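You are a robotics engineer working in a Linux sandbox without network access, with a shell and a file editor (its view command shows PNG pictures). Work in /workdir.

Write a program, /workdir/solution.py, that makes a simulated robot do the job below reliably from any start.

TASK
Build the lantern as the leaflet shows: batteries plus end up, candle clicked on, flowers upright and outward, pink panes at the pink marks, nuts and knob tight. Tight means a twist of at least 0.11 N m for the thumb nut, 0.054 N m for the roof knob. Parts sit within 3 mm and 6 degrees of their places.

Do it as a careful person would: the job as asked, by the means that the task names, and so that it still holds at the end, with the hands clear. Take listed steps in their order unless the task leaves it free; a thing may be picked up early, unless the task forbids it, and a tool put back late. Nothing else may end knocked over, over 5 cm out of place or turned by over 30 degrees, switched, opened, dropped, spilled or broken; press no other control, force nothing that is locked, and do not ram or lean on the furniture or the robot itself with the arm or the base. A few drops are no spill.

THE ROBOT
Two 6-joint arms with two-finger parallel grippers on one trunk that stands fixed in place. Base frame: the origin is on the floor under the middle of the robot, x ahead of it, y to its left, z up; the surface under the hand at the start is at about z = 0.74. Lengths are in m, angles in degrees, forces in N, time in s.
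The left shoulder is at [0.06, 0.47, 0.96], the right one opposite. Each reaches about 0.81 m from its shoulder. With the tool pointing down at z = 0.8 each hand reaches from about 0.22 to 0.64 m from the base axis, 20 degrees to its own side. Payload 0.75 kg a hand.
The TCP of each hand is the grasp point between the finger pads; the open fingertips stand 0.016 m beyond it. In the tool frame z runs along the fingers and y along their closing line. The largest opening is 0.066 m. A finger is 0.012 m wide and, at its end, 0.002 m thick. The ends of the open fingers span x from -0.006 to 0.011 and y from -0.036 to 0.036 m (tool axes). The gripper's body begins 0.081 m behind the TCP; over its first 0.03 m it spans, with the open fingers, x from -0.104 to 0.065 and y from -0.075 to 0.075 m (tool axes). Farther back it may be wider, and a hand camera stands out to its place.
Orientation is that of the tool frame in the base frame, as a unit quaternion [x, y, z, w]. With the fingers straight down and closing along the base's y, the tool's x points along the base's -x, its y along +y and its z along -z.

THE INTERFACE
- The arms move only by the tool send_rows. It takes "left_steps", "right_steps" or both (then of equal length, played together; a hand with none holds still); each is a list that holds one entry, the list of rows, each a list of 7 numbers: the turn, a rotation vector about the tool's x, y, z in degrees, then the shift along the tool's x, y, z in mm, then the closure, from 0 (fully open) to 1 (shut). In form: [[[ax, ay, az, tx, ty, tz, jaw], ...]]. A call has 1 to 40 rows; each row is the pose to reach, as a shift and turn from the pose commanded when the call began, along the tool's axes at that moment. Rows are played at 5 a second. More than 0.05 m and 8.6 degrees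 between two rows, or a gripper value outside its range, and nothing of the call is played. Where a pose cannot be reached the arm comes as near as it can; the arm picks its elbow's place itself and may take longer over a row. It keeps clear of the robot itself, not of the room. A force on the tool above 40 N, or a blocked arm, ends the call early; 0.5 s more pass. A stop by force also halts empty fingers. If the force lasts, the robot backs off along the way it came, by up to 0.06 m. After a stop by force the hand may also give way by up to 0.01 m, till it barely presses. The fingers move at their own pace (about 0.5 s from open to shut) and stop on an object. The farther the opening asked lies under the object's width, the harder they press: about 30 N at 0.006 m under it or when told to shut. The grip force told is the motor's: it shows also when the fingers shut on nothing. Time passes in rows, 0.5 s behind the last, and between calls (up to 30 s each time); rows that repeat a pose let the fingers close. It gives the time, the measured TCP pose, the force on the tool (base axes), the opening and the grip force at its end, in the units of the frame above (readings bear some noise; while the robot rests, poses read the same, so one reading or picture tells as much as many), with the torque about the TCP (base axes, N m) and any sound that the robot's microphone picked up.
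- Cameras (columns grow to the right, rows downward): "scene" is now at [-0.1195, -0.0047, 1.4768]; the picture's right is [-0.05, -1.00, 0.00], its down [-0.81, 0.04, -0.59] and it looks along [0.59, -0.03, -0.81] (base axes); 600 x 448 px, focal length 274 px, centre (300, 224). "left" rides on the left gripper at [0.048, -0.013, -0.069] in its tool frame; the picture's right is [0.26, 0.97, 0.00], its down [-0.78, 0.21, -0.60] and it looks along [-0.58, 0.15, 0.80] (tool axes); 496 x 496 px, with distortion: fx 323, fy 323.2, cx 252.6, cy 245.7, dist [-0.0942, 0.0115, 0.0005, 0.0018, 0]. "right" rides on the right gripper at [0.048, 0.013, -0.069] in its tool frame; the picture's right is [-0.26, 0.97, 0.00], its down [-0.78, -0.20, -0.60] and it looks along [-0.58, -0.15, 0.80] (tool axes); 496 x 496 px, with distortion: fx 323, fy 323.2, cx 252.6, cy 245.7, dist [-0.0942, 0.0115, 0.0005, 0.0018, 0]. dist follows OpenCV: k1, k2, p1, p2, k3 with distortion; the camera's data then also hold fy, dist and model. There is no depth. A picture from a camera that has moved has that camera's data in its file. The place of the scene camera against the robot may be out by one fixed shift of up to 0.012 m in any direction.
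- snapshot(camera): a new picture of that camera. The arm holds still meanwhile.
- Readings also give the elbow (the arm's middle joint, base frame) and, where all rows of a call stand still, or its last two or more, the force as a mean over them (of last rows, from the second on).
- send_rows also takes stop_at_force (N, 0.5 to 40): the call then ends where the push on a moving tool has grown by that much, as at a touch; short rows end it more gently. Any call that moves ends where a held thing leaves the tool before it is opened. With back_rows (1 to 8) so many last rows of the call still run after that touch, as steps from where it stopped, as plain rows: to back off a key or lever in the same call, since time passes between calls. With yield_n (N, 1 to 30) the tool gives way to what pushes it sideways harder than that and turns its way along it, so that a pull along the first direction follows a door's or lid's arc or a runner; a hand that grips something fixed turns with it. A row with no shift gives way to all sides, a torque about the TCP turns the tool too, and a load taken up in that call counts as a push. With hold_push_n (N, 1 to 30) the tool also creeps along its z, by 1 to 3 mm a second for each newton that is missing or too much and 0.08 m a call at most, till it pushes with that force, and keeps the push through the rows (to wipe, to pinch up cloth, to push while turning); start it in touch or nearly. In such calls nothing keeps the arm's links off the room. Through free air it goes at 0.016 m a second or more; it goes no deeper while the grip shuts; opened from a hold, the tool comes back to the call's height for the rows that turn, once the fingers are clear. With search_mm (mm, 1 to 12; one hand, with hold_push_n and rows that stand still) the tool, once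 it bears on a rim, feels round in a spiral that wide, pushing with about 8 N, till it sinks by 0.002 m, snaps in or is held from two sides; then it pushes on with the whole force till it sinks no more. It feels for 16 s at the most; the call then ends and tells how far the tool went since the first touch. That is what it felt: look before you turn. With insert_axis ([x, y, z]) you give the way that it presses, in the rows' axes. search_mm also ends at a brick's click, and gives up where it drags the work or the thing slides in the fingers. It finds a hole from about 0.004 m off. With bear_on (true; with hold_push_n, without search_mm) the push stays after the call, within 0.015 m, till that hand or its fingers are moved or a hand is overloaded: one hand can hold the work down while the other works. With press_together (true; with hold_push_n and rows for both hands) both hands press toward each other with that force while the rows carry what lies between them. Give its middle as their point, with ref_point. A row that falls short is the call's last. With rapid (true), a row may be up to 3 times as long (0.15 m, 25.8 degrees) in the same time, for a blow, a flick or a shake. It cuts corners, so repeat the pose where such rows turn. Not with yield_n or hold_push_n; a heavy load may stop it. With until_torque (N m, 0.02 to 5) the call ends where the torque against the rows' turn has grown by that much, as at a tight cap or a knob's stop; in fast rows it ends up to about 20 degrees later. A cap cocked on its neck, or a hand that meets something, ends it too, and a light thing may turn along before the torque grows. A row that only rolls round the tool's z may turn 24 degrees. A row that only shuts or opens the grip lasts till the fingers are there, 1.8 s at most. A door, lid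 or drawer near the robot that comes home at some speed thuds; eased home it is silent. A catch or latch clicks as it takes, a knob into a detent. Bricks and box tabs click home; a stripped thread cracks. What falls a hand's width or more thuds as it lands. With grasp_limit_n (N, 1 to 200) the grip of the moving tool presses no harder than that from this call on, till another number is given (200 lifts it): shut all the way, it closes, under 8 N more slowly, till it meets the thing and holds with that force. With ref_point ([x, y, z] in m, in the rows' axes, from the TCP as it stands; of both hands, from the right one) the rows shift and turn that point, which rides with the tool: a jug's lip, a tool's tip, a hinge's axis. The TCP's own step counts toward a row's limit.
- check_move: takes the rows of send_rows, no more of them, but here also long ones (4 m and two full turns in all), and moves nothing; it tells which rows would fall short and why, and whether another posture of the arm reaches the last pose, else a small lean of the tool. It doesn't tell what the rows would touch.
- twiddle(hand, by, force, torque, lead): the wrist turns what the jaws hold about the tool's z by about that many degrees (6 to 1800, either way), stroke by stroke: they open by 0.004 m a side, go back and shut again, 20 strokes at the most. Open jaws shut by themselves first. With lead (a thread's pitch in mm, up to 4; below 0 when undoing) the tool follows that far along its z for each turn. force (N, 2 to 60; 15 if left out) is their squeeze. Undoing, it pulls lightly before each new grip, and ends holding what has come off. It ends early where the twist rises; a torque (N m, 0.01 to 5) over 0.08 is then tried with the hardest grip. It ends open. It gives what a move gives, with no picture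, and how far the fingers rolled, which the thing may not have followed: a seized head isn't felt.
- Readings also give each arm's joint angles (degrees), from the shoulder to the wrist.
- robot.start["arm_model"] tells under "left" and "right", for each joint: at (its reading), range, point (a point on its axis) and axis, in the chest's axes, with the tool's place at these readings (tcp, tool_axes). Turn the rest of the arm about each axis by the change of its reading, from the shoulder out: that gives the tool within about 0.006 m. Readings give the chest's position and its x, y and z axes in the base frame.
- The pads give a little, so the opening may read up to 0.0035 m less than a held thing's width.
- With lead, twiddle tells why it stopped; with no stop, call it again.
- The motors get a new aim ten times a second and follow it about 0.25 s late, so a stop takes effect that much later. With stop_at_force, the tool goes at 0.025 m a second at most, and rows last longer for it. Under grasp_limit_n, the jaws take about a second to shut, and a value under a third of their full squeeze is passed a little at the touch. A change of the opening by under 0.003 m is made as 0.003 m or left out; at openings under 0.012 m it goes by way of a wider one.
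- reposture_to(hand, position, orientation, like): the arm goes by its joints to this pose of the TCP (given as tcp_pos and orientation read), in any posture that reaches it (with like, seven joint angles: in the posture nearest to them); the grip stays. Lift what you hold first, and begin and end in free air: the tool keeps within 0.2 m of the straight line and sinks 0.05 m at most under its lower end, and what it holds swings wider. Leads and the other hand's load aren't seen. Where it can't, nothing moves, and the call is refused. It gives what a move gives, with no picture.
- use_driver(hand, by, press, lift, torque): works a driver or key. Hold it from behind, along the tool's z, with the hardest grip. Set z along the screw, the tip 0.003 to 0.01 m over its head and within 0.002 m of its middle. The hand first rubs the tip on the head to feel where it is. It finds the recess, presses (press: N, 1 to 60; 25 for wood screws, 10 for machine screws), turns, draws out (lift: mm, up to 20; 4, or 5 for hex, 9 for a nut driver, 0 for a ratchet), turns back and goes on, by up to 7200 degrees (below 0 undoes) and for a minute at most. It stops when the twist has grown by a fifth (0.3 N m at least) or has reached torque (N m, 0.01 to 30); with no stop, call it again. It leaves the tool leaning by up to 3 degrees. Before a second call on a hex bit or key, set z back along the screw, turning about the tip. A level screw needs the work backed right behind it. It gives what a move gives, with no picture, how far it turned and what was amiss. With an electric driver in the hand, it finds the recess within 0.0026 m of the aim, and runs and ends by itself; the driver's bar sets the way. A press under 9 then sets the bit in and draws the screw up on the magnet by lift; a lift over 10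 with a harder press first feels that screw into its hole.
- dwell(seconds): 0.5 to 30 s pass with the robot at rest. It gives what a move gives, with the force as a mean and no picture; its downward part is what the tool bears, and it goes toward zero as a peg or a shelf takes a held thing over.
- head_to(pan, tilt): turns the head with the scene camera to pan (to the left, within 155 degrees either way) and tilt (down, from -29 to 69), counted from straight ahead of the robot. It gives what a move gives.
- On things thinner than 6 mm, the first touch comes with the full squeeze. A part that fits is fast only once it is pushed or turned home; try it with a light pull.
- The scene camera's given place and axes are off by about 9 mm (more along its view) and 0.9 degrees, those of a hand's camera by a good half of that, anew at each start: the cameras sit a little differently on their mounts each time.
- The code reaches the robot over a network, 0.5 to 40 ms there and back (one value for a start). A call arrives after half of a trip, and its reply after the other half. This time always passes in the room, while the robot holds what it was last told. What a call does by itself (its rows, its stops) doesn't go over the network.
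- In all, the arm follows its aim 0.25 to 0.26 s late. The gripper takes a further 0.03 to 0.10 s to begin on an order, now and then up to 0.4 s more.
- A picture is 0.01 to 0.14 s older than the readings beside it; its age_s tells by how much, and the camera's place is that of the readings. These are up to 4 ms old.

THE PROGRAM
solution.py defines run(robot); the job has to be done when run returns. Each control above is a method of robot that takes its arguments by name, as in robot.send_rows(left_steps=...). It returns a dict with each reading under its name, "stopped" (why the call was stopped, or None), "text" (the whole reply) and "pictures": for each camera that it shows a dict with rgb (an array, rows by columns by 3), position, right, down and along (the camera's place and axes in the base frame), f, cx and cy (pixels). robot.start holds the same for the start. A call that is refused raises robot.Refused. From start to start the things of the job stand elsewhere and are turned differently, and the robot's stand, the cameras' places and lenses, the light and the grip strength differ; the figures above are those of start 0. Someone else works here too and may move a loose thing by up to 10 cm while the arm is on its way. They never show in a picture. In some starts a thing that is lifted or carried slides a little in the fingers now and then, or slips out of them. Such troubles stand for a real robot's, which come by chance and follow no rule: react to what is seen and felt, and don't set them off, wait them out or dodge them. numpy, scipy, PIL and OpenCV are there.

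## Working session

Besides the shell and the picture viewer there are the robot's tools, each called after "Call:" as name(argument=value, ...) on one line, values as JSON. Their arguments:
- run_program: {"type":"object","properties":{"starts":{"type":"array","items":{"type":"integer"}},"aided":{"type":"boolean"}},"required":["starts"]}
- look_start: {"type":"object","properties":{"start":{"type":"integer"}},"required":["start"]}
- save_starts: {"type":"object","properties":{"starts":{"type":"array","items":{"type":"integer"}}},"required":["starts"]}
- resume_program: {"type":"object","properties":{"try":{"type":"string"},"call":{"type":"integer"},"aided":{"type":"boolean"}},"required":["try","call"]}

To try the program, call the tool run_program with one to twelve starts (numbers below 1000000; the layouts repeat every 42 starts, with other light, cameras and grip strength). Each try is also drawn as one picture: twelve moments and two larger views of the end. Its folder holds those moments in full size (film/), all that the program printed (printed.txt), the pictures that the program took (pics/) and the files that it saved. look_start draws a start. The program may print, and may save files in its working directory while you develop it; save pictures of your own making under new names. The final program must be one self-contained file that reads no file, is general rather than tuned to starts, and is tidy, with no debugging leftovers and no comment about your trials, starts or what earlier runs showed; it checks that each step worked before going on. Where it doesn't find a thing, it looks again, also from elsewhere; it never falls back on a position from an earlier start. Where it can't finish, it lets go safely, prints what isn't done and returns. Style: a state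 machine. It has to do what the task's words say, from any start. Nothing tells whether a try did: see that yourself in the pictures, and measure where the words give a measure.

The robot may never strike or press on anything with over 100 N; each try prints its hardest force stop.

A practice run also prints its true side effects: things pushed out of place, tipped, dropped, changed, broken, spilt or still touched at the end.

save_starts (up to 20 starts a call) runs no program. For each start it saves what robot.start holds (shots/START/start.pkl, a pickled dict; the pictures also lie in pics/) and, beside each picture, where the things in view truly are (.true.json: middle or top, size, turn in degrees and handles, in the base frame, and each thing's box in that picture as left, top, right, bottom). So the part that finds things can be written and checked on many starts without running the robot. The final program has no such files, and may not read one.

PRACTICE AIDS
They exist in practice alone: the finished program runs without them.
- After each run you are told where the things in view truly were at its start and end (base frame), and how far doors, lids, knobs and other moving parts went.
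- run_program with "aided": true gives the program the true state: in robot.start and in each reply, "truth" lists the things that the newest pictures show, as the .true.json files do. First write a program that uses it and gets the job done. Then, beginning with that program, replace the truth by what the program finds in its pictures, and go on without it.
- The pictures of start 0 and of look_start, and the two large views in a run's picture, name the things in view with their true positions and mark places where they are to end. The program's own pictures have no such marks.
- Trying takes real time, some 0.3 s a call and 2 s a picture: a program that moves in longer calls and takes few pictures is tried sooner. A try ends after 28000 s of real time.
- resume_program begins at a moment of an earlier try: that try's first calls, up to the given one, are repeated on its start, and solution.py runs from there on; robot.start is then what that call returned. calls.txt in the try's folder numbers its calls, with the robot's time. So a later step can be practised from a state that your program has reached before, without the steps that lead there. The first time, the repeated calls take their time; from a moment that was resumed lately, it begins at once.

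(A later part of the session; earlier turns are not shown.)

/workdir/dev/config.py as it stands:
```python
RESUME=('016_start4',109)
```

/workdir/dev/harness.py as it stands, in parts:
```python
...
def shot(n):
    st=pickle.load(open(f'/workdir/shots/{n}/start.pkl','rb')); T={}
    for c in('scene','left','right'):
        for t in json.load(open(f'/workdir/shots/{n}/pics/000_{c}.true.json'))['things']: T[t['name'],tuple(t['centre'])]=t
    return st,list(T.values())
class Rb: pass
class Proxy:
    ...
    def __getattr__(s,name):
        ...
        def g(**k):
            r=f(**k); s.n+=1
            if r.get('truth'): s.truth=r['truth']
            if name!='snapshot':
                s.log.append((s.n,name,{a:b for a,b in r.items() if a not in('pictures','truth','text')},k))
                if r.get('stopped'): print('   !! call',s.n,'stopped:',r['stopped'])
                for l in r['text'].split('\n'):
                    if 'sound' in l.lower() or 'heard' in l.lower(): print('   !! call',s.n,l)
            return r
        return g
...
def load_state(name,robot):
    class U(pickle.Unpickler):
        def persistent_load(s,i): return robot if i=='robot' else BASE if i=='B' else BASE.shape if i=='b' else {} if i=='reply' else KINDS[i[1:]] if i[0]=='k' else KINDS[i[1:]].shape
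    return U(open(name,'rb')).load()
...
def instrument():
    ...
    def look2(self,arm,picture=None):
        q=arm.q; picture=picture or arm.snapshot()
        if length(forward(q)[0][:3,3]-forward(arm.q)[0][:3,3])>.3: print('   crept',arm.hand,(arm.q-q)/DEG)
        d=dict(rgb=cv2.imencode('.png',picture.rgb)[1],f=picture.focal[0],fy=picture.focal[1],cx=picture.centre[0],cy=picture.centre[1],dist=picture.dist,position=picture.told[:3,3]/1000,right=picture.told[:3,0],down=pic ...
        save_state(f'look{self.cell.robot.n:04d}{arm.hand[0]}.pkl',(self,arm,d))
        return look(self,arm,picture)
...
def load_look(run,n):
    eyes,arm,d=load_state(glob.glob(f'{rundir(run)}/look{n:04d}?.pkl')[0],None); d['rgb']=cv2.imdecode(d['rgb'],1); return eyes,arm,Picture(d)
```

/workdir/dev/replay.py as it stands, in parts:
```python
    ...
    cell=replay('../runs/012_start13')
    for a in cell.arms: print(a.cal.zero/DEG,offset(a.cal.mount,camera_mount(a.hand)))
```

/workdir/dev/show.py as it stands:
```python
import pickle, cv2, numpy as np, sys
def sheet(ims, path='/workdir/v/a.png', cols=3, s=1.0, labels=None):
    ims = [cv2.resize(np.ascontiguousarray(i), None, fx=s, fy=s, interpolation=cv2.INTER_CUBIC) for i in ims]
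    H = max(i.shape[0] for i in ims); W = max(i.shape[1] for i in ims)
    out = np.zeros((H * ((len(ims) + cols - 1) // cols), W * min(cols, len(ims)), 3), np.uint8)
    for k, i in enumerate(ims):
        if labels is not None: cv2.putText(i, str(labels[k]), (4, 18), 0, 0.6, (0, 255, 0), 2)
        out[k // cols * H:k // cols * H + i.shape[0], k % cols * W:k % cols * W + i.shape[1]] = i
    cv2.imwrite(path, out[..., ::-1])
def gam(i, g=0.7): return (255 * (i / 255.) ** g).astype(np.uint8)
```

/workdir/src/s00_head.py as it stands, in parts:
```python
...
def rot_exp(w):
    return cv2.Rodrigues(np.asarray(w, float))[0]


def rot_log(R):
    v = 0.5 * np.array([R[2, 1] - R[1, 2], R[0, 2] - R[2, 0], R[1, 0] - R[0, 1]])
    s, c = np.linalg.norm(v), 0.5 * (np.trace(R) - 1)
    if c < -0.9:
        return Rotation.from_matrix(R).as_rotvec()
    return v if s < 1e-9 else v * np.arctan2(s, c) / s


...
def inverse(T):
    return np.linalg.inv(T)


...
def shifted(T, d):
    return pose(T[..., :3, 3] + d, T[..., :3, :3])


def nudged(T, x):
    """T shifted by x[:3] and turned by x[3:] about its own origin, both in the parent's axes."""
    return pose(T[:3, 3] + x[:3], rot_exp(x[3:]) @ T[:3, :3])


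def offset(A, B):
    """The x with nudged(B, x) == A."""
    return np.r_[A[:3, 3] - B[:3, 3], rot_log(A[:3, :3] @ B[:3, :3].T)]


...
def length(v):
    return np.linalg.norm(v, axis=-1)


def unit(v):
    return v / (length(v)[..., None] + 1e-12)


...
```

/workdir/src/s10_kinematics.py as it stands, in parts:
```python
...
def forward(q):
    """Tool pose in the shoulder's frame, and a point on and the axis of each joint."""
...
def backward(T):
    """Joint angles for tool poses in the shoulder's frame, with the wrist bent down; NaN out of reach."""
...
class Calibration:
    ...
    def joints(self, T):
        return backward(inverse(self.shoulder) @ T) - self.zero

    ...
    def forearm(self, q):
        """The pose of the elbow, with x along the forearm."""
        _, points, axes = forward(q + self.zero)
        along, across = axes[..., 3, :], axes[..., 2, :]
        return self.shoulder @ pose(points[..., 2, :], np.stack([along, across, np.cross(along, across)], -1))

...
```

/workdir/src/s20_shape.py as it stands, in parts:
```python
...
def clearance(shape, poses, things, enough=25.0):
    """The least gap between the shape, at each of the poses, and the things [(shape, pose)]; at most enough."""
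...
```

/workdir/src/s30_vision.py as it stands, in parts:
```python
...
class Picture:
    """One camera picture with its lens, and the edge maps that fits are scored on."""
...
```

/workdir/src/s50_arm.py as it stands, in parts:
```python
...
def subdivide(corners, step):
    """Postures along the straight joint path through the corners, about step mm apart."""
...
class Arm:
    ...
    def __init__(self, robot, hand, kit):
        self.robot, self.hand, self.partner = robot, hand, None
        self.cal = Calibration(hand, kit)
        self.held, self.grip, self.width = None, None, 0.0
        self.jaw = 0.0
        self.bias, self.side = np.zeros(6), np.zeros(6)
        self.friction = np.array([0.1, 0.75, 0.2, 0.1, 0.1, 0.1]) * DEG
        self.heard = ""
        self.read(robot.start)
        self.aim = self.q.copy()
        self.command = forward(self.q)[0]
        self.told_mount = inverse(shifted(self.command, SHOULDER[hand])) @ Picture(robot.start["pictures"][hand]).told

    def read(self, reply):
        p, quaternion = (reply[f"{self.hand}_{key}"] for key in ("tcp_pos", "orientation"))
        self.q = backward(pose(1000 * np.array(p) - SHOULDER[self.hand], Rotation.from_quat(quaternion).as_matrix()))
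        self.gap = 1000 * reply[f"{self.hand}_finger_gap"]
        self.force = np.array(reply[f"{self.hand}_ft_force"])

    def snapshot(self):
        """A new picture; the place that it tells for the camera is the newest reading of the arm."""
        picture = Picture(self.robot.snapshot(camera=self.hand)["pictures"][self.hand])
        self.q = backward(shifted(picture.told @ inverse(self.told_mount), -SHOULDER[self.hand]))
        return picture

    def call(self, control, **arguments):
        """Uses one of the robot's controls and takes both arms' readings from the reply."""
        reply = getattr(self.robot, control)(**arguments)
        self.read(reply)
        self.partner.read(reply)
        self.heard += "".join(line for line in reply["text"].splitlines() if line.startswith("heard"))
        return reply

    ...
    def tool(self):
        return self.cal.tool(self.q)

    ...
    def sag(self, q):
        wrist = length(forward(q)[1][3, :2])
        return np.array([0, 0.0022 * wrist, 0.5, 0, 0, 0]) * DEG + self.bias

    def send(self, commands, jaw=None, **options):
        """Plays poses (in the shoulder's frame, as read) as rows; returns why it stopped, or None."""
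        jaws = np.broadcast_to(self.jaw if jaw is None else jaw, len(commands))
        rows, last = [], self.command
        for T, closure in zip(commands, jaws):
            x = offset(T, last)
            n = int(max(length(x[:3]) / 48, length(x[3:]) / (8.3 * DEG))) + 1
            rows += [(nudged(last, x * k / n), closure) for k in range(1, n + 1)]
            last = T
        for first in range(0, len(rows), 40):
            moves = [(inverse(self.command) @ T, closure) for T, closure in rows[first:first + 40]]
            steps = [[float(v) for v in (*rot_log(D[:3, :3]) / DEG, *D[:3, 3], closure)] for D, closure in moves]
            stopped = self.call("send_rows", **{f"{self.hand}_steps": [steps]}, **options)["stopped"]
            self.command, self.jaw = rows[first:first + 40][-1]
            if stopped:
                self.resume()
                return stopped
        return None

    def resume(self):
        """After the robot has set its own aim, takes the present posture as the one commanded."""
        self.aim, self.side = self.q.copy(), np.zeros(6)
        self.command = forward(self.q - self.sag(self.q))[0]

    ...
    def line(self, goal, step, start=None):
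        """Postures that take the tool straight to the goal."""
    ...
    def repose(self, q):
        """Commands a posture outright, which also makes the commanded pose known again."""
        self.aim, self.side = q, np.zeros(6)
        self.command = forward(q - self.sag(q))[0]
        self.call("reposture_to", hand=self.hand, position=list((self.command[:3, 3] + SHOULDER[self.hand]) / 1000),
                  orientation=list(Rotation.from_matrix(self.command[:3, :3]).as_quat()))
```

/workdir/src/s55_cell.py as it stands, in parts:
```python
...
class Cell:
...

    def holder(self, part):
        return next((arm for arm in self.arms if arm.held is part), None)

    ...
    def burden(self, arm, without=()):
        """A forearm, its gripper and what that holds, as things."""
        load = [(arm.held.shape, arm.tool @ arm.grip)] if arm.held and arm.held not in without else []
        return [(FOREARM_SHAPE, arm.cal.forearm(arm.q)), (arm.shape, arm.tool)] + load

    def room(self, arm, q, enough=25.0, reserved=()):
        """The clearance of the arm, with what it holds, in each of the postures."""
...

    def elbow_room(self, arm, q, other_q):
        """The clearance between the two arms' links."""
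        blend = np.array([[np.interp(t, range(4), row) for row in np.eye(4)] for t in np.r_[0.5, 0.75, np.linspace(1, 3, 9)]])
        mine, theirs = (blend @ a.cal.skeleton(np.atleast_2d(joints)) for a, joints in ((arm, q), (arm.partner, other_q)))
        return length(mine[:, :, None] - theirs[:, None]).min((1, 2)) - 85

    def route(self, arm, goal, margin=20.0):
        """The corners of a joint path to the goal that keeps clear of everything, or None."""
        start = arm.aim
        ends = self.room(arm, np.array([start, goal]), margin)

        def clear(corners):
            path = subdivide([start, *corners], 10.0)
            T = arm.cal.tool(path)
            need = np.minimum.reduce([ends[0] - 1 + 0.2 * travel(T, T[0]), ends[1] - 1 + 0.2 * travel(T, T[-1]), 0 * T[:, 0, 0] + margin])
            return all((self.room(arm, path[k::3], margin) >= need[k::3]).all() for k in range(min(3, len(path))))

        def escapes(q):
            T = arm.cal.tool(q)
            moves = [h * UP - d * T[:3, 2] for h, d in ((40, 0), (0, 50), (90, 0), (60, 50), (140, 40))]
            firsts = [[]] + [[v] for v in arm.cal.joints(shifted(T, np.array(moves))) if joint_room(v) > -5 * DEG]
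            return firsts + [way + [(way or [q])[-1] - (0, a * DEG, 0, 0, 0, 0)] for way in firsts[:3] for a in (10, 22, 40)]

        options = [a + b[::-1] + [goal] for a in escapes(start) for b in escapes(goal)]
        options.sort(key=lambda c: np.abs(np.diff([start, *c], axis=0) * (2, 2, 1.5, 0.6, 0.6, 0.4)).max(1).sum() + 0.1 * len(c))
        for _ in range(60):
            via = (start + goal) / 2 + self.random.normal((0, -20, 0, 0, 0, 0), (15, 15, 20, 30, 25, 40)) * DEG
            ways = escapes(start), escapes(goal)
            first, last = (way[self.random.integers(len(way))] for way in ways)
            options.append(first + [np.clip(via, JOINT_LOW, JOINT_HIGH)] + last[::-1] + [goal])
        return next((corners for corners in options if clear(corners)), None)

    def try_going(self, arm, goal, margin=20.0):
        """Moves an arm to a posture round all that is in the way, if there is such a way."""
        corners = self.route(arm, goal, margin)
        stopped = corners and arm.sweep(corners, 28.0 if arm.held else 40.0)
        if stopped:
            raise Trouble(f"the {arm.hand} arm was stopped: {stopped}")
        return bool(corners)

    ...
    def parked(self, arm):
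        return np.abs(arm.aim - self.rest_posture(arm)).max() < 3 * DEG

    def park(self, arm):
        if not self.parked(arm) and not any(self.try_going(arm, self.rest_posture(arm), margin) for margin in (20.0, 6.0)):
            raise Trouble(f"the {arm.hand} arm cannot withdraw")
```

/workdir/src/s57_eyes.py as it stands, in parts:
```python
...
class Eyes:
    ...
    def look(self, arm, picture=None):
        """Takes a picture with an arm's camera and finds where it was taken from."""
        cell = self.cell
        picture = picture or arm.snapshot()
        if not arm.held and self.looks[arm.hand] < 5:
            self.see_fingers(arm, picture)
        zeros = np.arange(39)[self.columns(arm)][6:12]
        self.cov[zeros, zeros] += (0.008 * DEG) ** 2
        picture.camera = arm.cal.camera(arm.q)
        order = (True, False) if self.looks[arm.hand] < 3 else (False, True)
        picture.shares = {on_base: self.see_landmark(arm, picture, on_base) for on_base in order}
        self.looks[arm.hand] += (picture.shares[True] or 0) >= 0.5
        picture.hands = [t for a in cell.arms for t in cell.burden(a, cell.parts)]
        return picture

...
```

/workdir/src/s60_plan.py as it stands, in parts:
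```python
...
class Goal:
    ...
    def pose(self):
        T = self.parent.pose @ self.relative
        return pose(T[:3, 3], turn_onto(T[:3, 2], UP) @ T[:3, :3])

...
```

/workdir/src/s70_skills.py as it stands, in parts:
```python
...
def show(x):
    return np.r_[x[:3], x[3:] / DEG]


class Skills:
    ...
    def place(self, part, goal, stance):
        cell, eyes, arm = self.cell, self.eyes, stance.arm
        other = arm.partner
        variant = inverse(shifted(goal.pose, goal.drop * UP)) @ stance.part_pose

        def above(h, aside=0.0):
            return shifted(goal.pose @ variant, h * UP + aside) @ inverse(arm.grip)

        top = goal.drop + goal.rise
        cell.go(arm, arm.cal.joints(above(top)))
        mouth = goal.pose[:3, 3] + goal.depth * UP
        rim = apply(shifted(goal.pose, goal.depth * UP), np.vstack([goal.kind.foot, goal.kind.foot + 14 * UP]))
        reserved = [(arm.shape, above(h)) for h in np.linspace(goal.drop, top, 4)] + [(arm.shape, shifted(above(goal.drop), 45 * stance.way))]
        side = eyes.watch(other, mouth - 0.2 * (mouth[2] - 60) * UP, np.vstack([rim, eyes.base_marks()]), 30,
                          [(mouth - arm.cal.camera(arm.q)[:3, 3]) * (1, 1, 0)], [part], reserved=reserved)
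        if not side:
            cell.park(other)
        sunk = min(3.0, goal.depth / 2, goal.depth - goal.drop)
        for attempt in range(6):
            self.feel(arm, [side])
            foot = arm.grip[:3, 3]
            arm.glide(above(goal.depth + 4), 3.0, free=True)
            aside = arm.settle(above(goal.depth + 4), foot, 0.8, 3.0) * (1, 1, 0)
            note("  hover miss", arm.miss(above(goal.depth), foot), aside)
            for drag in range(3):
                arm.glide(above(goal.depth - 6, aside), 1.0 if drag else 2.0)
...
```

Call:
resume_program(try="016_start4", call=109, aided=true)

```text
start 4: the program crashed; ended at 497 s after 141 calls; force stops 0; side effects: lan pane2 is still touched; picture: runs/019_start4/film.png
truly, at the start (base frame, m): battery holder middle [0.405, -0.15, 0.774], turned -90.0 degrees; battery middle [0.605, -0.13, 0.765], turned 124.0 degrees; battery middle [0.415, -0.339, 0.776], turned -174.0 degrees; corner post middle [0.545, 0.15, 0.811], turned -90.0 degrees; corner post middle [0.545, 0.21, 0.811], turned -90.0 degrees; corner post middle [0.545, 0.27, 0.811], turned -90.0 degrees; corner post middle [0.545, 0.33, 0.811], turned -90.0 degrees; pink flower pane middle [0.553, -0.18, 0.807], turned -90.0 degrees; blue flower pane middle [0.553, -0.31, 0.807], turned -90.0 degrees; pink flower pane middle [0.483, -0.18, 0.807], turned -90.0 degrees; blue flower pane middle [0.483, -0.31, 0.807], turned -90.0 degrees; top frame middle [0.39, 0.3, 0.768], turned -90.0 degrees; lantern roof middle [0.312, 0.159, 0.778], turned -95.0 degrees; candle middle [0.405, -0.245, 0.793], turned 90.0 degrees; thumb nut middle [0.326, -0.091, 0.757], turned -140.0 degrees; thumb nut middle [0.261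, -0.213, 0.746], turned 106.0 degrees
truly, at the end (base frame, m): battery holder middle [0.505, 0.018, 0.79], turned 81.0 degrees; corner post middle [0.562, 0.059, 0.827], turned -99.0 degrees; corner post middle [0.546, -0.039, 0.827], turned 81.0 degrees; corner post middle [0.463, 0.074, 0.827], turned -99.0 degrees; corner post middle [0.464, -0.04, 0.833], turned -84.0 degrees; pink flower pane middle [0.552, -0.18, 0.807], turned -90.0 degrees; blue flower pane middle [0.553, -0.31, 0.807], turned -90.0 degrees; pink flower pane middle [0.374, -0.084, 1.034], turned 146.0 degrees; blue flower pane middle [0.483, -0.31, 0.807], turned -90.0 degrees; top frame middle [0.39, 0.3, 0.768], turned -90.0 degrees; lantern roof middle [0.312, 0.159, 0.778], turned -95.0 degrees; candle middle [0.505, 0.018, 0.819], turned 157.0 degrees; thumb nut middle [0.326, -0.091, 0.757], turned -140.0 degrees; thumb nut middle [0.261, -0.213, 0.746], turned 106.0 degrees; thumb nut middle [0.318, -0.276, 0.757], turned -95.0 degrees; thumb nut middle [0.262, -0.328, 0.746], turned 171.0 degrees
0.11  0.03 -0.2 ] [{False: None, True: 0.59}, {False: 0.82, True: 0.71}] [ 0.39 -0.17 -0.42]
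  hover miss [ 0.23 -0.4   2.3 ] [-25.36 -27.8    0.  ]
  entered [  0.9    0.31 -17.59]
  down [20.68 10.8   2.92]
   crept right [-0.03 -0.08  0.1  -0.02  0.02 -0.03]
   crept left [ 0.03  0.   -0.29 -0.09 -0.14  0.14]
  seated 0.12 [ 0.38  0.49 -2.86 -2.07  1.3   0.35] base [ 0.37 -0.18 -0.42]
  truth []
corner post pick call 195 fit 14 0.62
   crept left [-0.13  0.03 -0.13 -0.09  0.04 -0.22]
  before grasp 0.83 [ 0.79 -0.27 -0.68 -0.13  0.08 -0.58]
  approach miss [ 6.84  4.48 -0.36]
  gap 22.1 of 22.0
   crept left [-0.1   0.01 -0.1  -0.02  0.08 -0.13]
  in hand 0.7 [ 0.04 -0.11  1.83 -1.78 -1.37 -1.48] [{False: 0.86, True: 0.12}] [ 0.48 -0.21 -0.44]
corner post place call 209 fit 16 0.51
   crept right [-0.01 -0.01  0.08  0.19 -0.03 -0.24]
   crept left [-0.04  0.1  -0.29  0.01  0.07 -0.25]
  in hand 0.6 [ 0.29  0.11 -0.81  0.96 -1.04  0.57] [{False: 0.44, True: 0.08}, {False: 0.67, True: 0.11}] [ 0.48 -0.2  -0.43]
  hover miss [0.02 0.8  2.5 ] [-21.37 -21.38   0.  ]
  entered [  2.01  -1.43 -13.57]
  down [22.21  7.71  5.26]
   crept right [-0.07 -0.07  0.15  0.22 -0.05 -0.38]
   crept left [-0.08  0.12 -0.3   0.03  0.12 -0.2 ]
  seated 0.2 [-1.08  0.45  0.3  -0.11 -0.27  0.36] base [ 0.49 -0.18 -0.44]
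  truth []
pink pane pick call 225 fit 18 5.95
  before grasp 0.46 [ 2.91 -0.18 -0.01 -0.21 -2.52  0.11]
  approach miss [-0.95  0.59  1.57]
  gap 1.8 of 3.0
   crept right [ 0.01  0.12 -0.22 -0.01  0.35 -0.05]
  in hand 0.64 [ 0.69 -0.67  1.7  -0.18 -1.16 -0.24] [{False: None, True: None}] [ 0.5  -0.2  -0.43]
pink pane hand_over call 234 fit 20 5.33
   crept left [ 0.07 -0.07  0.27  0.2  -0.14 -0.37]
   crept right [-0.    0.01 -0.1   0.02  0.11 -0.11]
  in hand 0.59 [ 0.76  0.92  3.86  0.92 -0.06 -0.15] [{False: 0.55, True: 0.15}, {False: None, True: None}] [ 0.49 -0.22 -0.44]
  approach miss [ 1.53  1.9  -2.57]
  gap 0.0 of 3.0
Traceback (most recent call last):
  File "solution.py", line 38, in run
    elif state=='hand_over': sk.hand_over(part,*x)
                             ~~~~~~~~~~~~^^^^^^^^^
  File "/workdir/src/s70_skills.py", line 92, in hand_over
    raise Trouble(f"missed the {part.kind.name}")
s50_arm.Trouble: missed the pink pane
```

```bash
cd /workdir; head -52 runs/019_start4/printed.txt
```

```text
corner post pick call 109 fit 0 0.61
   crept left [ 0.02  0.15 -0.48 -0.5   0.07  0.45]
  before grasp 0.91 [ 0.58 -0.96 -0.68  0.    0.11  0.14]
  approach miss [-0.03  0.29 -1.65]
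  gap 21.1 of 22.0
   crept left [ 0.01  0.18 -0.57 -0.62  0.13  0.65]
  in hand 0.65 [-1.04  0.23  0.   -0.36 -0.07 -0.08] [{False: None, True: None}] [-0.1  -1.13 -0.22]
corner post place call 120 fit 2 0.45
   crept left [ 0.07  0.32 -0.82 -0.45  0.22  0.47]
  in hand 0.58 [-1.13 -0.2   0.86 -0.03 -0.04 -0.21] [{False: 0.83, True: 0.67}] [-0.01 -0.93 -0.19]
  hover miss [-0.46 -0.2   1.69] [ 1.2  -0.49  0.  ]
  entered [ 0.6   0.28 -6.7 ]
  down [ 1.48  0.87 -1.59]
   crept right [-0.08 -0.12  0.16  0.07 -0.07 -0.19]
   crept left [ 0.04  0.14 -0.45 -0.24  0.04  0.31]
  seated 0.89 [ 0.44  0.13 -1.42 -0.05  0.37  0.73] base [ 0.57 -0.29 -0.38]
  truth [(array([51., 50., 76.]), 0)]
corner post pick call 134 fit 4 5.25
   crept left [ 0.01  0.13 -0.12 -0.   -0.03 -0.04]
  before grasp 0.99 [ 0.43  0.47 -1.19 -0.01  0.49 -0.58]
  approach miss [-0.43 -0.27 -0.9 ]
  gap 21.1 of 22.0
   crept left [-0.07  0.15 -0.07 -0.01  0.15 -0.2 ]
  in hand 0.9 [-0.46  0.05 -0.7  -0.31 -0.32  0.17] [{False: None, True: None}] [ 0.57 -0.29 -0.38]
corner post hand_over call 142 fit 6 4.8
   crept right [-0.07 -0.03  0.11  0.01 -0.08 -0.12]
   crept left [ 0.08  0.07  0.09 -0.22 -0.16  0.28]
  in hand 0.57 [ 0.8  -1.56 -0.3  -0.02 -0.27 -0.02] [{False: None, True: None}, {False: 0.69, True: 0.61}] [ 0.67 -0.3  -0.35]
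  approach miss [ 0.22 -0.53 -0.36]
  gap 21.1 of 22.0
   crept left [ 0.13  0.14  0.01 -0.28 -0.07  0.23]
   crept right [-0.06 -0.03 -0.03 -0.15  0.04  0.04]
  in hand 0.5 [ 0.16 -0.05  0.04 -0.62 -0.66 -0.64] [{False: 0.72, True: 0.46}, {False: None, True: None}] [ 0.67 -0.25 -0.35]
corner post place call 155 fit 8 0.5
   crept left [-0.03  0.14 -0.36 -0.06  0.07 -0.19]
   crept right [-0.01  0.07 -0.14  0.14  0.22 -0.27]
  in hand 0.63 [ 0.09 -0.05  0.02 -0.59  0.84 -0.54] [{False: 0.85, True: 0.6}, {False: 0.64, True: 0.72}] [ 0.72 -0.08 -0.37]
  hover miss [-0.31 -0.21  2.87] [1.07 0.44 0.  ]
  entered [ 3.2   1.19 -0.16]
  entered [-0.2  -1.55 -3.12]
  down [ 0.59 -1.81  0.94]
   crept left [-0.05  0.05 -0.28  0.01  0.01 -0.29]
   crept right [ 0.07 -0.04  0.06 -0.02  0.29 -0.03]
  seated 0.71 [ 0.61  0.5  -0.89 -0.03  0.06  0.97] base [ 0.41 -0.08 -0.46]
  truth [(array([ 50., -50.,  76.]), 0)]
corner post pick call 171 fit 10 0.52
   crept left [-0.03 -0.06 -0.27 -0.21 -0.23  0.23]
  before grasp 0.94 [ 0.27 -1.05 -0.98 -0.06  0.18 -0.09]
  approach miss [-0.1  -0.12 -0.62]
  gap 21.2 of 22.0
   crept left [-0.01 -0.01 -0.25 -0.08 -0.22  0.14]
  in hand 0.89 [-0.88  0.12 -0.5   0.14 -0.01  1.33] [{False: None, True: None}] [ 0.41 -0.08 -0.46]
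```

```bash
cd /workdir/dev; sed -n 53,58p ../runs/019_start4/printed.txt; cat > t.py <<'EOF'
from harness import *
log=pickle.load(open('/workdir/runs/019_start4/log.pkl','rb'))
def rd(r,h): return pose(1000*np.array(r[h+'_tcp_pos']),Rotation.from_quat(r[h+'_orientation']).as_matrix())
for f in sorted(glob.glob('/workdir/runs/019_start4/look*'))[:14]:
    n=int(f[-9:-5]); e,a,p=load_look('019',n); r=[l for l in log if l[0]<n][-1][2]
    print(n,a.hand,show(offset(inverse(rd(r,a.hand))@p.told,a.told_mount)))
for n,name,r,k in log:
    if 176<n<195:
        h='left' if 'left_steps' in k else 'right'; print(n,h,len(k[h+'_steps'][0]),np.array(k[h+'_steps'][0][-1]),backward(shifted(rd(r,h),-SHOULDER[h]))/DEG,np.array(r[h+'_joint angles']), r['t'])
EOF
python t.py
```

```text
corner post place call 180 fit 12 0.38
   crept right [-0.07  0.02  0.06  0.17  0.05 -0.34]
   crept left [ 0.05  0.   -0.37 -0.29 -0.18  0.39]
  in hand 0.65 [ 0.05 -0.17  0.12  0.11  0.03 -0.2 ] [{False: None, True: 0.59}, {False: 0.82, True: 0.71}] [ 0.39 -0.17 -0.42]
  hover miss [ 0.23 -0.4   2.3 ] [-25.36 -27.8    0.  ]
  entered [  0.9    0.31 -17.59]
113 left [ 1.31  1.05  0.43 -0.02 -0.06 -0.15]
120 left [ 1.43  1.25  0.42 -0.02 -0.09 -0.07]
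124 left [ 1.44  0.95  0.26 -0.16 -0.16 -0.1 ]
133 right [ 0.64 -0.28  0.12 -0.03 -0.03 -0.11]
134 left [ 1.17  0.97  0.15 -0.1  -0.02 -0.06]
137 left [ 0.3  -0.32  0.58  0.    0.03 -0.04]
142 left [ 0.67 -0.49  0.38 -0.07 -0.04 -0.13]
146 right [-0.63  0.36 -0.2  -0.09 -0.02 -0.02]
147 left [ 0.7   0.75  0.5  -0.06 -0.13  0.01]
154 left [ 0.67  0.98  0.54  0.02 -0.16 -0.08]
155 right [-0.12  0.36 -0.49 -0.08 -0.09 -0.05]
160 left [ 1.03 -0.54  0.39 -0.05  0.16 -0.02]
161 right [-0.1   0.04  0.22 -0.14 -0.15 -0.15]
170 left [ 1.2  -0.24  0.44 -0.03  0.08 -0.07]
177 left 6 [ 0.07 -0.02 -0.14  0.52 -0.55 13.73  0.45] [-34.98  30.5  119.85 133.39  47.19  21.92] [  35.    30.5    0.   119.8 -133.3   47.2  -22. ] 357.7
178 left 3 [ 0. -0. -0. -0. -0.  0.  1.] [-35.01  30.53 119.77 133.25  47.2   21.94] [  35.    30.5    0.   119.7 -133.3   47.2  -22. ] 359.0
179 left 8 [ -0.07   0.57  -0.4   38.11  -1.41 -15.78   1.  ] [-35.02  25.32 120.05 129.48  43.98  27.28] [  35.    25.4    0.   120.1 -129.7   44.1  -27.2] 361.1
181 left 15 [  -0.42   -1.16   -1.38   80.13  222.26 -148.97    1.  ] [-64.36  23.36  93.51  84.19  60.12  67.17] [ 64.4  23.4   0.   93.5 -84.3  60.1 -67.1] 364.6
182 right 2 [ 0.  0. -0.  0.  0.  0.  0.] [ 57.89  38.1   76.37 -61.35  50.89 -87.78] [ 57.9  38.2   0.   76.3 -61.3  50.9 -87.9] 365.8
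183 right 37 [ -58.81  -72.52  149.78  -25.59   38.72 -135.05    0.  ] [ 39.67  10.86 101.45  44.79  47.23 -12.12] [ 39.7  10.9   0.  101.4  44.8  47.3 -12.3] 379.0
186 left 4 [  0.08  -0.31   0.81 -12.25  -2.11   3.13   1.  ] [-64.33  23.66  94.33  84.64  59.59  66.2 ] [ 64.3  23.7   0.   94.3 -84.7  59.7 -66.2] 380.8
187 left 7 [ -0.05  -0.03  -0.37   1.77  20.55 -17.24   1.  ] [-66.45  25.28  91.32  82.64  62.43  68.08] [ 66.4  25.2   0.   91.4 -82.8  62.4 -68. ] 382.7
188 left 4 [ -0.01  -0.04  -0.02   1.69   9.77 -10.28   1.  ] [-68.43  25.69  89.3   81.24  63.81  69.2 ] [ 68.4  25.8   0.   89.1 -81.2  64.  -69.3] 384.1
189 left 12 [  0.09  -0.16   0.44 -23.38  -1.82   8.01   1.  ] [-68.43  27.7   90.12  82.5   63.71  66.66] [ 68.4  27.7   0.   90.2 -82.5  63.7 -66.7] 387.0
190 left 30 [   0.12    0.14    0.   -117.37  -31.73   71.64    1.  ] [-65.69  39.9   96.23  97.07  60.22  45.08] [ 65.7  40.    0.   96.2 -97.1  60.4 -45. ] 393.5
191 left 1 [-1.35  4.    0.25 20.1  -6.67  8.19  1.  ] [-63.59  40.18  98.1  103.06  60.04  40.97] [  63.6   40.2    0.    98.1 -103.1   60.2  -40.9] 394.2
192 left 2 [ 0.   -0.    0.   -0.    0.    0.    0.55] [-63.53  40.23  98.1  102.85  60.23  41.  ] [  63.5   40.3    0.    98.1 -102.9   60.3  -41. ] 395.6
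193 left 9 [ -0.24   0.07  -0.62   8.58   1.37 -47.61   0.55] [-66.74  36.49 103.46  99.04  63.84  40.25] [ 66.7  36.5   0.  103.4 -99.1  63.9 -40.2] 397.9
```

```bash
cd /workdir; python - <<'EOF'
p='src/s50_arm.py'; s=open(p).read()
a=s.index('    def snapshot('); b=s.index('    def call(')
s=s[:a]+s[b:]
s=s.replace('''        self.told_mount = inverse(shifted(self.command, SHOULDER[hand])) @ Picture(robot.start["pictures"][hand]).told
''','')
open(p,'w').write(s)
p='src/s57_eyes.py'; s=open(p).read()
s=s.replace('picture = picture or arm.snapshot()','picture = picture or cell.snapshot(arm.hand)')
open(p,'w').write(s)
p='src/s55_cell.py'; s=open(p).read()
s=s.replace('''    def holder(self''','''    def snapshot(self, camera):
        return Picture(self.robot.snapshot(camera=camera)["pictures"][camera])

    def holder(self''')
open(p,'w').write(s)
p='dev/harness.py'; s=open(p).read()
s=s.replace("q=arm.q; picture=picture or arm.snapshot()","picture=picture or self.cell.snapshot(arm.hand)")
s='\n'.join(l for l in s.split('\n') if 'crept' not in l)
s=s.replace("if a not in('pictures','truth','text')","if a not in('pictures','truth')")
open(p,'w').write(s)
p='solution.py'; s=open(p).read()
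a=s.index("        for a in cell.arms:\n            r=Rb()"); b=s.index("    else:\n        kit=")
s=s[:a]+s[b:]
open(p,'w').write(s)
EOF
cp solution.py dev/sol_seq2.py
cat > solution.py <<'EOF'
import pickle
def run(robot):
    log=pickle.load(open('/workdir/runs/019_start4/log.pkl','rb'))
    k=[l for l in log if l[0]==181][0][3]
    r=robot.check_move(**k); print({a:b for a,b in r.items() if a!='truth'})
    r=robot.send_rows(**k); print(r['text'], r['stopped'], list(r))
    r=robot.check_move(left_steps=[[[0,0,0,0,0,-5,1]]]); print({a:b for a,b in r.items() if a!='truth'})
EOF
```

```text
(no output)
```

Call:
resume_program(try="019_start4", call=180)

```text
start 4: the program ran to its end; ended at 364 s after 3 calls; force stops 0; side effects: lan post2 is still touched; picture: runs/020_start4/film.png
truly, at the start (base frame, m): battery holder middle [0.405, -0.15, 0.774], turned -90.0 degrees; battery middle [0.605, -0.13, 0.765], turned 124.0 degrees; battery middle [0.415, -0.339, 0.776], turned -174.0 degrees; corner post middle [0.545, 0.15, 0.811], turned -90.0 degrees; corner post middle [0.545, 0.21, 0.811], turned -90.0 degrees; corner post middle [0.545, 0.27, 0.811], turned -90.0 degrees; corner post middle [0.545, 0.33, 0.811], turned -90.0 degrees; pink flower pane middle [0.553, -0.18, 0.807], turned -90.0 degrees; blue flower pane middle [0.553, -0.31, 0.807], turned -90.0 degrees; pink flower pane middle [0.483, -0.18, 0.807], turned -90.0 degrees; blue flower pane middle [0.483, -0.31, 0.807], turned -90.0 degrees; top frame middle [0.39, 0.3, 0.768], turned -90.0 degrees; lantern roof middle [0.312, 0.159, 0.778], turned -95.0 degrees; candle middle [0.405, -0.245, 0.793], turned 90.0 degrees; thumb nut middle [0.326, -0.091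, 0.757], turned -140.0 degrees; thumb nut middle [0.261, -0.213, 0.746], turned 106.0 degrees
truly, at the end (base frame, m): battery holder middle [0.48, 0.0, 0.79], turned 89.0 degrees; corner post middle [0.53, 0.05, 0.827], turned -90.0 degrees; corner post middle [0.53, -0.05, 0.827], turned 90.0 degrees; corner post middle [0.453, 0.074, 0.967], turned -89.0 degrees; corner post middle [0.545, 0.33, 0.811], turned -90.0 degrees; pink flower pane middle [0.552, -0.18, 0.807], turned -90.0 degrees; pink flower pane middle [0.483, -0.18, 0.807], turned -90.0 degrees; blue flower pane middle [0.483, -0.31, 0.807], turned -90.0 degrees; top frame middle [0.39, 0.3, 0.768], turned -90.0 degrees; lantern roof middle [0.312, 0.159, 0.778], turned -95.0 degrees; candle middle [0.48, 0.0, 0.819], turned 165.0 degrees; thumb nut middle [0.326, -0.091, 0.757], turned -140.0 degrees; thumb nut middle [0.261, -0.213, 0.746], turned 106.0 degrees; thumb nut middle [0.318, -0.276, 0.757], turned -95.0 degrees; thumb nut middle [0.262, -0.328, 0.746], turned 171.0 degrees; roof knob middle [0.369, -0.314, 0.76], turned 110.0 degrees
{'stopped': None, 'text': 'left hand would fall short: row 12, 13, 14, 15 (row 12: the arm would meet the other arm; short by 0.009 m and 1.0 degrees; no clear posture reaches the last pose from here; it does with the tool turned by [-4.0, -11.0, -9.0] degrees about the base axes)', 'left hand would fall short': 'row 12, 13, 14, 15 (row 12: the arm would meet the other arm; short by 0.009 m and 1.0 degrees; no clear posture reaches the last pose from here; it does with the tool turned by [-4.0, -11.0, -9.0] degrees about the base axes)', 'pictures': {}}
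t: 363.9
left_tcp_pos: [0.4412, 0.0736, 1.0157]
left_orientation: [0.808, 0.013, 0.589, 0.008]
left_ft_force: [-2.5, 6.0, -0.6]
left_wrist_torque: [-0.07, 0.03, -0.16]
left_finger_gap: 0.0212
left_grasp_force: 32.8
left_joint angles: [64.3, 23.2, 0.0, 93.7, -84.2, 59.7, -67.2]
left_elbow: [0.135, 0.3139, 1.2121]
left hand out of reach, approached as far as the arm can: row 12 (row 12: the arm would meet the other arm; short by 0.009 m and 1.0 degrees)
right_tcp_pos: [0.4886, -0.044, 0.9154]
right_orientation: [0.894, 0.002, 0.447, 0.005]
right_ft_force: [1.7, 2.9, -0.5]
right_wrist_torque: [0.02, -0.01, 0.07]
right_finger_gap: 0.0302
right_grasp_force: 0.1
right_joint angles: [57.8, 38.0, 0.0, 76.5, -61.4, 50.7, -87.5]
right_elbow: [0.1829, -0.2739, 1.1598]
left joints allow a turn about the tool's z of: [100.0, -40.0]
chest position: [0.0, -0.0, 0.9599]
chest axes: [[1.0, 0.0, 0.0], [0.0, 1.0, 0.0], [0.0, 0.0, 1.0]]
head pan, tilt: [-1.5, 60.4] None ['stopped', 'text', 't', 'left_tcp_pos', 'left_orientation', 'left_ft_force', 'left_wrist_torque', 'left_finger_gap', 'left_grasp_force', 'left_joint angles', 'left_elbow', 'left hand out of reach, approached as far as the arm can', 'right_tcp_pos', 'right_orientation', 'right_ft_force', 'right_wrist_torque', 'right_finger_gap', 'right_grasp_force', 'right_joint angles', 'right_elbow', "left joints allow a turn about the tool's z of", 'chest position', 'chest axes', 'head pan, tilt', 'pictures']
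{'stopped': None, 'text': 'every row is in reach', 'every row is in reach': '', 'pictures': {}}
```

```bash
cd /workdir; cp dev/sol_seq2.py solution.py; python - <<'EOF'
p='src/s50_arm.py'; s=open(p).read()
a=s.index('    def send('); b=s.index('    def resume(')
s=s[:a]+'''    def rows(self, commands, jaws):
        """Poses (in the shoulder's frame, as read) and closures as the argument of send_rows."""
        moves = inverse(self.command) @ np.array(commands)
        steps = [[float(v) for v in (*rot_log(D[:3, :3]) / DEG, *D[:3, 3], jaw)] for D, jaw in zip(moves, jaws)]
        return {f"{self.hand}_steps": [steps]}

    def reaches(self, postures):
        """Asks the robot whether it would follow a path of postures to the end."""
        picks = np.unique(np.linspace(0, len(postures) - 1, 36).astype(int))
        commands = [forward(q - self.sag(q))[0] for q in np.asarray(postures)[picks]]
        try:
            return "short" not in self.robot.check_move(**self.rows(commands, [self.jaw] * len(commands)))["text"]
        except self.robot.Refused:
            return False

    def send(self, commands, jaw=None, **options):
        """Plays poses as rows; returns why the robot stopped, or None."""
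        jaws = np.broadcast_to(self.jaw if jaw is None else jaw, len(commands))
        rows, last = [], self.command
        for T, closure in zip(commands, jaws):
            x = offset(T, last)
            n = int(max(length(x[:3]) / 48, length(x[3:]) / (8.3 * DEG))) + 1
            rows += [(nudged(last, x * k / n), closure) for k in range(1, n + 1)]
            last = T
        for first in range(0, len(rows), 40):
            reply = self.call("send_rows", **self.rows(*zip(*rows[first:first + 40])), **options)
            self.command, self.jaw = rows[first:first + 40][-1]
            stopped = reply["stopped"] or ("out of reach" if "out of reach" in reply["text"] else None)
            if stopped:
                self.resume()
                self.astray = True
                return stopped
        return None

'''+s[b:]
s=s.replace('''        self.heard = ""
''','''        self.heard, self.astray = "", False
''')
s=s.replace('''        self.aim, self.side = q, np.zeros(6)
        self.command = forward(q - self.sag(q))[0]
''','''        self.aim, self.side, self.astray = q, np.zeros(6), False
        self.command = forward(q - self.sag(q))[0]
''')
open(p,'w').write(s)
p='src/s55_cell.py'; s=open(p).read()
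s=s.replace('''        ends = self.room(arm, np.array([start, goal]), margin)
''','''        ends = self.room(arm, np.array([start, goal]), margin)
        if ends[1] < 0.5:
            return None
''')
s=s.replace("        return next((corners for corners in options if clear(corners)), None)",
'''        free = itertools.islice((corners for corners in options if clear(corners)), 4)
        return next((corners for corners in free if arm.reaches(subdivide([start, *corners], 25.0))), None)''')
s=s.replace('''        """Moves an arm to a posture round all that is in the way, if there is such a way."""
        corners = self.route(arm, goal, margin)
''','''        """Moves an arm to a posture round all that is in the way, if there is such a way."""
        if arm.astray and self.room(arm, arm.q[None])[0] > 15:
            arm.repose(arm.q)
        corners = self.route(arm, goal, margin)
''')
s=s.replace('''        other = arm.partner
        if self.try_going(arm, goal):
            return
        if not other.held and not self.parked(other):
            self.park(other)
            if self.try_going(arm, goal):
                return
        if not self.try_going(arm, goal, 9.0):
''','''        other = arm.partner
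        if not other.held and not self.parked(other):
            if self.apart(arm, goal)[0] > 40 and self.try_going(arm, goal):
                return
            self.park(other)
        if not self.try_going(arm, goal) and not self.try_going(arm, goal, 9.0):
''')
s=s.replace('''    def elbow_room(self''','''    def apart(self, arm, q):
        """The clearance between the arm in each of the postures and the other arm."""
        things = self.burden(arm.partner)
        return np.minimum.reduce([clearance(arm.shape, arm.cal.tool(q), things, 60.0), self.elbow_room(arm, q, arm.partner.q) + 15,
                                  clearance(FOREARM_SHAPE, arm.cal.forearm(q), things, 60.0)])

    def elbow_room(self''')
open(p,'w').write(s)
p='src/s70_skills.py'; s=open(p).read()
s=s.replace('''        if not side:
            cell.park(other)
''','''        if not side or not arm.reaches(arm.line(above(goal.drop - 4), 10.0)):
            cell.park(other)
''')
s=s.replace('''+ [(arm.shape, shifted(above(goal.drop), 45 * stance.way))]
''','''+ [(arm.shape, shifted(above(goal.drop), 45 * stance.way))]
        reserved += [(FOREARM_SHAPE, arm.cal.forearm(arm.cal.joints(T))) for _, T in reserved[::2]]
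''')
open(p,'w').write(s)
p='dev/harness.py'; s=open(p).read()
s=s.replace("            if name!='snapshot':","            if name=='check_move':\n                if 'short' in r['text']: print('   ?? call',s.n,r['text'][:150])\n            elif name!='snapshot':")
s=s.replace("                for l in r['text'].split('\\n'):\n                    if 'sound'","                for l in r['text'].split('\\n'):\n                    if 'out of reach' in l or 'sound'")
open(p,'w').write(s)
p='solution.py'; s=open(p).read()
s=s.replace("        cell.arms[0].partner,cell.arms[1].partner=cell.arms[::-1]","        for a in cell.arms: a.astray=False")
open(p,'w').write(s)
EOF
cat runs/020_start4/calls.txt | tail -4; echo "RESUME=('019_start4',171)" > dev/config.py
```

```text
180 360.9 s snapshot
181 361.0 s check_move
182 363.9 s send_rows
183 363.9 s check_move
```

Call:
resume_program(try="019_start4", call=171, aided=true)

```text
start 4: the program crashed; ended at 349 s after 15 calls; force stops 0; side effects: none; picture: runs/021_start4/film.png
truly, at the start (base frame, m): battery holder middle [0.405, -0.15, 0.774], turned -90.0 degrees; battery middle [0.605, -0.13, 0.765], turned 124.0 degrees; battery middle [0.415, -0.339, 0.776], turned -174.0 degrees; corner post middle [0.545, 0.15, 0.811], turned -90.0 degrees; corner post middle [0.545, 0.21, 0.811], turned -90.0 degrees; corner post middle [0.545, 0.27, 0.811], turned -90.0 degrees; corner post middle [0.545, 0.33, 0.811], turned -90.0 degrees; pink flower pane middle [0.553, -0.18, 0.807], turned -90.0 degrees; blue flower pane middle [0.553, -0.31, 0.807], turned -90.0 degrees; pink flower pane middle [0.483, -0.18, 0.807], turned -90.0 degrees; blue flower pane middle [0.483, -0.31, 0.807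], turned -90.0 degrees; top frame middle [0.39, 0.3, 0.768], turned -90.0 degrees; lantern roof middle [0.312, 0.159, 0.778], turned -95.0 degrees; candle middle [0.405, -0.245, 0.793], turned 90.0 degrees; thumb nut middle [0.326, -0.091, 0.757], turned -140.0 degrees; thumb nut middle [0.261, -0.213, 0.746], turned 106.0 degrees
truly, at the end (base frame, m): battery holder middle [0.48, 0.0, 0.79], turned 89.0 degrees; corner post middle [0.531, 0.05, 0.827], turned -90.0 degrees; corner post middle [0.53, -0.051, 0.827], turned 90.0 degrees; corner post middle [0.545, 0.27, 0.811], turned -90.0 degrees; corner post middle [0.545, 0.33, 0.811], turned -90.0 degrees; pink flower pane middle [0.552, -0.18, 0.807], turned -90.0 degrees; blue flower pane middle [0.553, -0.31, 0.807], turned -90.0 degrees; pink flower pane middle [0.483, -0.18, 0.807], turned -90.0 degrees; blue flower pane middle [0.483, -0.31, 0.807], turned -90.0 degrees; top frame middle [0.39, 0.3, 0.768], turned -90.0 degrees; lantern roof middle [0.312, 0.159, 0.778], turned -95.0 degrees; candle middle [0.48, 0.0, 0.819], turned 165.0 degrees; thumb nut middle [0.326, -0.091, 0.757], turned -140.0 degrees; thumb nut middle [0.261, -0.213, 0.746], turned 106.0 degrees; thumb nut middle [0.318, -0.276, 0.757], turned -95.0 degrees; thumb nut middle [0.262, -0.328, 0.746], turned 171.0 degrees
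ow 23, 24, 25, 26, 27, 28, 29, 30, 31, 32, 33, 34, 35, 36 (row 23: joint 4 at its end (1 is at the shoulder); short by 0.
   ?? call 175 left hand would fall short: row 22, 23, 24, 25, 26, 27, 28, 29, 30, 31, 32, 33, 34, 35 (row 22: joint 4 at its end (1 is at the shoulder); short by 0.
   ?? call 176 left hand would fall short: row 21, 22, 23, 24, 25, 26, 27, 28, 29, 30, 31, 32, 33, 34 (row 21: joint 4 at its end (1 is at the shoulder); short by 0.
   ?? call 179 left hand would fall short: row 25, 26, 27, 28, 29, 30, 31, 32, 33, 34, 35, 36 (row 25: joint 4 at its end (1 is at the shoulder); short by 0.002 m an
   ?? call 180 left hand would fall short: row 23, 24, 25, 26, 27, 28, 29, 30, 31, 32, 33, 34, 35, 36 (row 23: joint 4 at its end (1 is at the shoulder); short by 0.
   ?? call 181 left hand would fall short: row 22, 23, 24, 25, 26, 27, 28, 29, 30, 31, 32, 33, 34, 35 (row 22: joint 4 at its end (1 is at the shoulder); short by 0.
   ?? call 182 left hand would fall short: row 21, 22, 23, 24, 25, 26, 27, 28, 29, 30, 31, 32, 33, 34 (row 21: joint 4 at its end (1 is at the shoulder); short by 0.
   ?? call 183 left hand would fall short: row 24, 25, 26, 27, 28, 29, 30, 31, 32, 33, 34, 35, 36 (row 24: joint 4 at its end (1 is at the shoulder); short by 0.002 
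   ?? call 184 left hand would fall short: row 19, 20, 21, 22, 23, 24, 25, 26, 27, 28, 29, 30, 31, 32 (row 19: joint 4 at its end (1 is at the shoulder); short by 0.
   ?? call 185 left hand would fall short: row 23, 24, 25, 26, 27, 28, 29, 30, 31, 32, 33, 34 (row 23: joint 4 at its end (1 is at the shoulder); short by 0.002 m an
   ?? call 186 left hand would fall short: row 25, 26, 27, 28, 29, 30, 31, 32, 33, 34, 35, 36 (row 25: joint 4 at its end (1 is at the shoulder); short by 0.004 m an
Traceback (most recent call last):
  File "solution.py", line 35, in run
    if state=='pick': sk.pick(part,x)
                      ~~~~~~~^^^^^^^^
  File "/workdir/src/s70_skills.py", line 68, in pick
    cell.go(arm, arm.cal.joints(shifted(stance.tool, 45 * stance.way)))
    ~~~~~~~^^^^^^^^^^^^^^^^^^^^^^^^^^^^^^^^^^^^^^^^^^^^^^^^^^^^^^^^^^^^
  File "/workdir/src/s55_cell.py", line 106, in go
    raise Trouble(f"no free way for the {arm.hand} arm")
s50_arm.Trouble: no free way for the left arm
```

```bash
cd /workdir/dev; cat > t.py <<'EOF'
from harness import *
cell,eyes,J,kit=load_state('/workdir/runs/019_start4/ck171.pkl',None)
a=cell.arms[0]; print(a.q/DEG,a.aim/DEG)
log=pickle.load(open('/workdir/runs/019_start4/log.pkl','rb'))
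for n,name,r,k in log:
    if 171<n<175:
        print(n,list(k),r['left_joint angles'],[x for x in r if 'reach' in x])
        if n==173:
            for row in k['left_steps'][0][::3]: print(backward(a.command@pose(row[3:6],rot_exp(np.array(row[:3])*DEG)))/DEG)
st=shot(4)[0]; print([(j['range'],j['at']) for j in st['arm_model']['left']['joints']] if 'joints' in st['arm_model']['left'] else st['arm_model']['left'])
EOF
python t.py; head -3 ../runs/021_start4/printed.txt
```

```text
[-23.54  45.66  71.12 -87.92  62.51 -76.83] [-23.48  45.31  71.91 -88.44  62.2  -76.28]
172 ['left_steps'] [23.5, 45.6, 0.0, 71.5, 87.9, 62.4, 76.6] []
173 ['left_steps'] [41.0, 19.7, 0.0, 123.8, -89.2, 55.8, -3.3] []
[-23.11  42.13  70.56 -87.36  62.76 -77.99]
[-20.42  33.15  66.62 -80.58  66.81 -91.87]
[-21.08  29.12  69.96 -66.72  67.36 -90.05]
[-23.16  28.    75.51 -50.61  66.17 -80.46]
[-25.18  26.91  80.89 -35.02  65.02 -71.18]
[-27.13  25.86  86.1  -19.92  63.91 -62.19]
[-29.02  24.85  91.15  -5.26  62.83 -53.46]
[-30.87  23.86  96.08   9.03  61.78 -44.96]
[-32.67  22.9  100.9   23.    60.75 -36.64]
[-34.44  21.96 105.62  36.7   59.74 -28.49]
[-36.18  21.04 110.28  50.2   58.74 -20.45]
[-37.9   20.13 114.88  63.53  57.76 -12.51]
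[-39.61  19.23 119.43  76.75  56.78  -4.65]
[-41.3   18.34 123.96  89.88  55.81   3.17]
174 ['left_steps'] [39.6, 24.8, 0.0, 127.9, -129.8, 50.9, -21.9] []
{'at': [44.76, 23.52, 0.0, 74.69, -0.01, 82.81, 44.46], 'range': [[-175.0, 175.0], [-104.0, 70.0], [0.0, 0.0], [2.0, 178.0], [-175.0, 175.0], [-105.0, 126.0], [-175.0, 175.0]], 'point': [[0.06, 0.47, -0.048], [0.06, 0.47, 0.0], [0.06, 0.47, 0.0], [0.1838, 0.3472, 0.2513], [0.3244, 0.2079, 0.2227], [0.3946, 0.1382, 0.2084], [0.3933, 0.1395, 0.1037]], 'axis': [[0.0, 0.0, -1.0], [0.7041, 0.7101, 0.0], [0.0, 0.0, 0.0], [0.7041, 0.7101, 0.0], [-0.7028, 0.6969, 0.1429], [0.7041, 0.7101, 0.0002], [0.0125, -0.0127, 0.9998]], 'slides': [False, False, False, False, False, False, False], 'tcp': [0.3922, 0.1407, 0.0087], 'tool_axes': [[-0.9999, 0.0043, 0.0118], [0.0044, 0.9999, 0.0127], [-0.0117, 0.0127, -0.9999]]}
corner post pick call 171 fit 0 0.52
   ?? call 173 left hand would fall short: row 25, 26, 27, 28, 29, 30, 31, 32, 33, 34, 35, 36 (row 25: joint 4 at its end (1 is at the shoulder); short by 0.002 m an
   ?? call 174 left hand would fall short: row 23, 24, 25, 26, 27, 28, 29, 30, 31, 32, 33, 34, 35, 36 (row 23: joint 4 at its end (1 is at the shoulder); short by 0.
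```

```bash
cd /workdir; python - <<'EOF'
p='src/s50_arm.py'; s=open(p).read()
a=s.index('        moves = inverse(self.command) @ np.array(commands)'); b=s.index('    def reaches(')
s=s[:a]+'''        steps, turn = [], np.zeros(3)
        for D, jaw in zip(inverse(self.command) @ np.array(commands), jaws):
            r = rot_log(D[:3, :3])
            turn = min((r, r - 2 * np.pi * unit(r)), key=lambda v: length(v - turn))
            steps.append([float(v) for v in (*turn / DEG, *D[:3, 3], jaw)])
        return {f"{self.hand}_steps": [steps]}

'''+s[b:]
open(p,'w').write(s)
p='dev/harness.py'; s=open(p).read()
s=s.replace("print('   ?? call',s.n,r['text'][:150])","print('   ?? call',s.n,r['text'][:10],r['text'][r['text'].find('(row'):][:90])")
open(p,'w').write(s)
EOF
```

```text
(no output)
```

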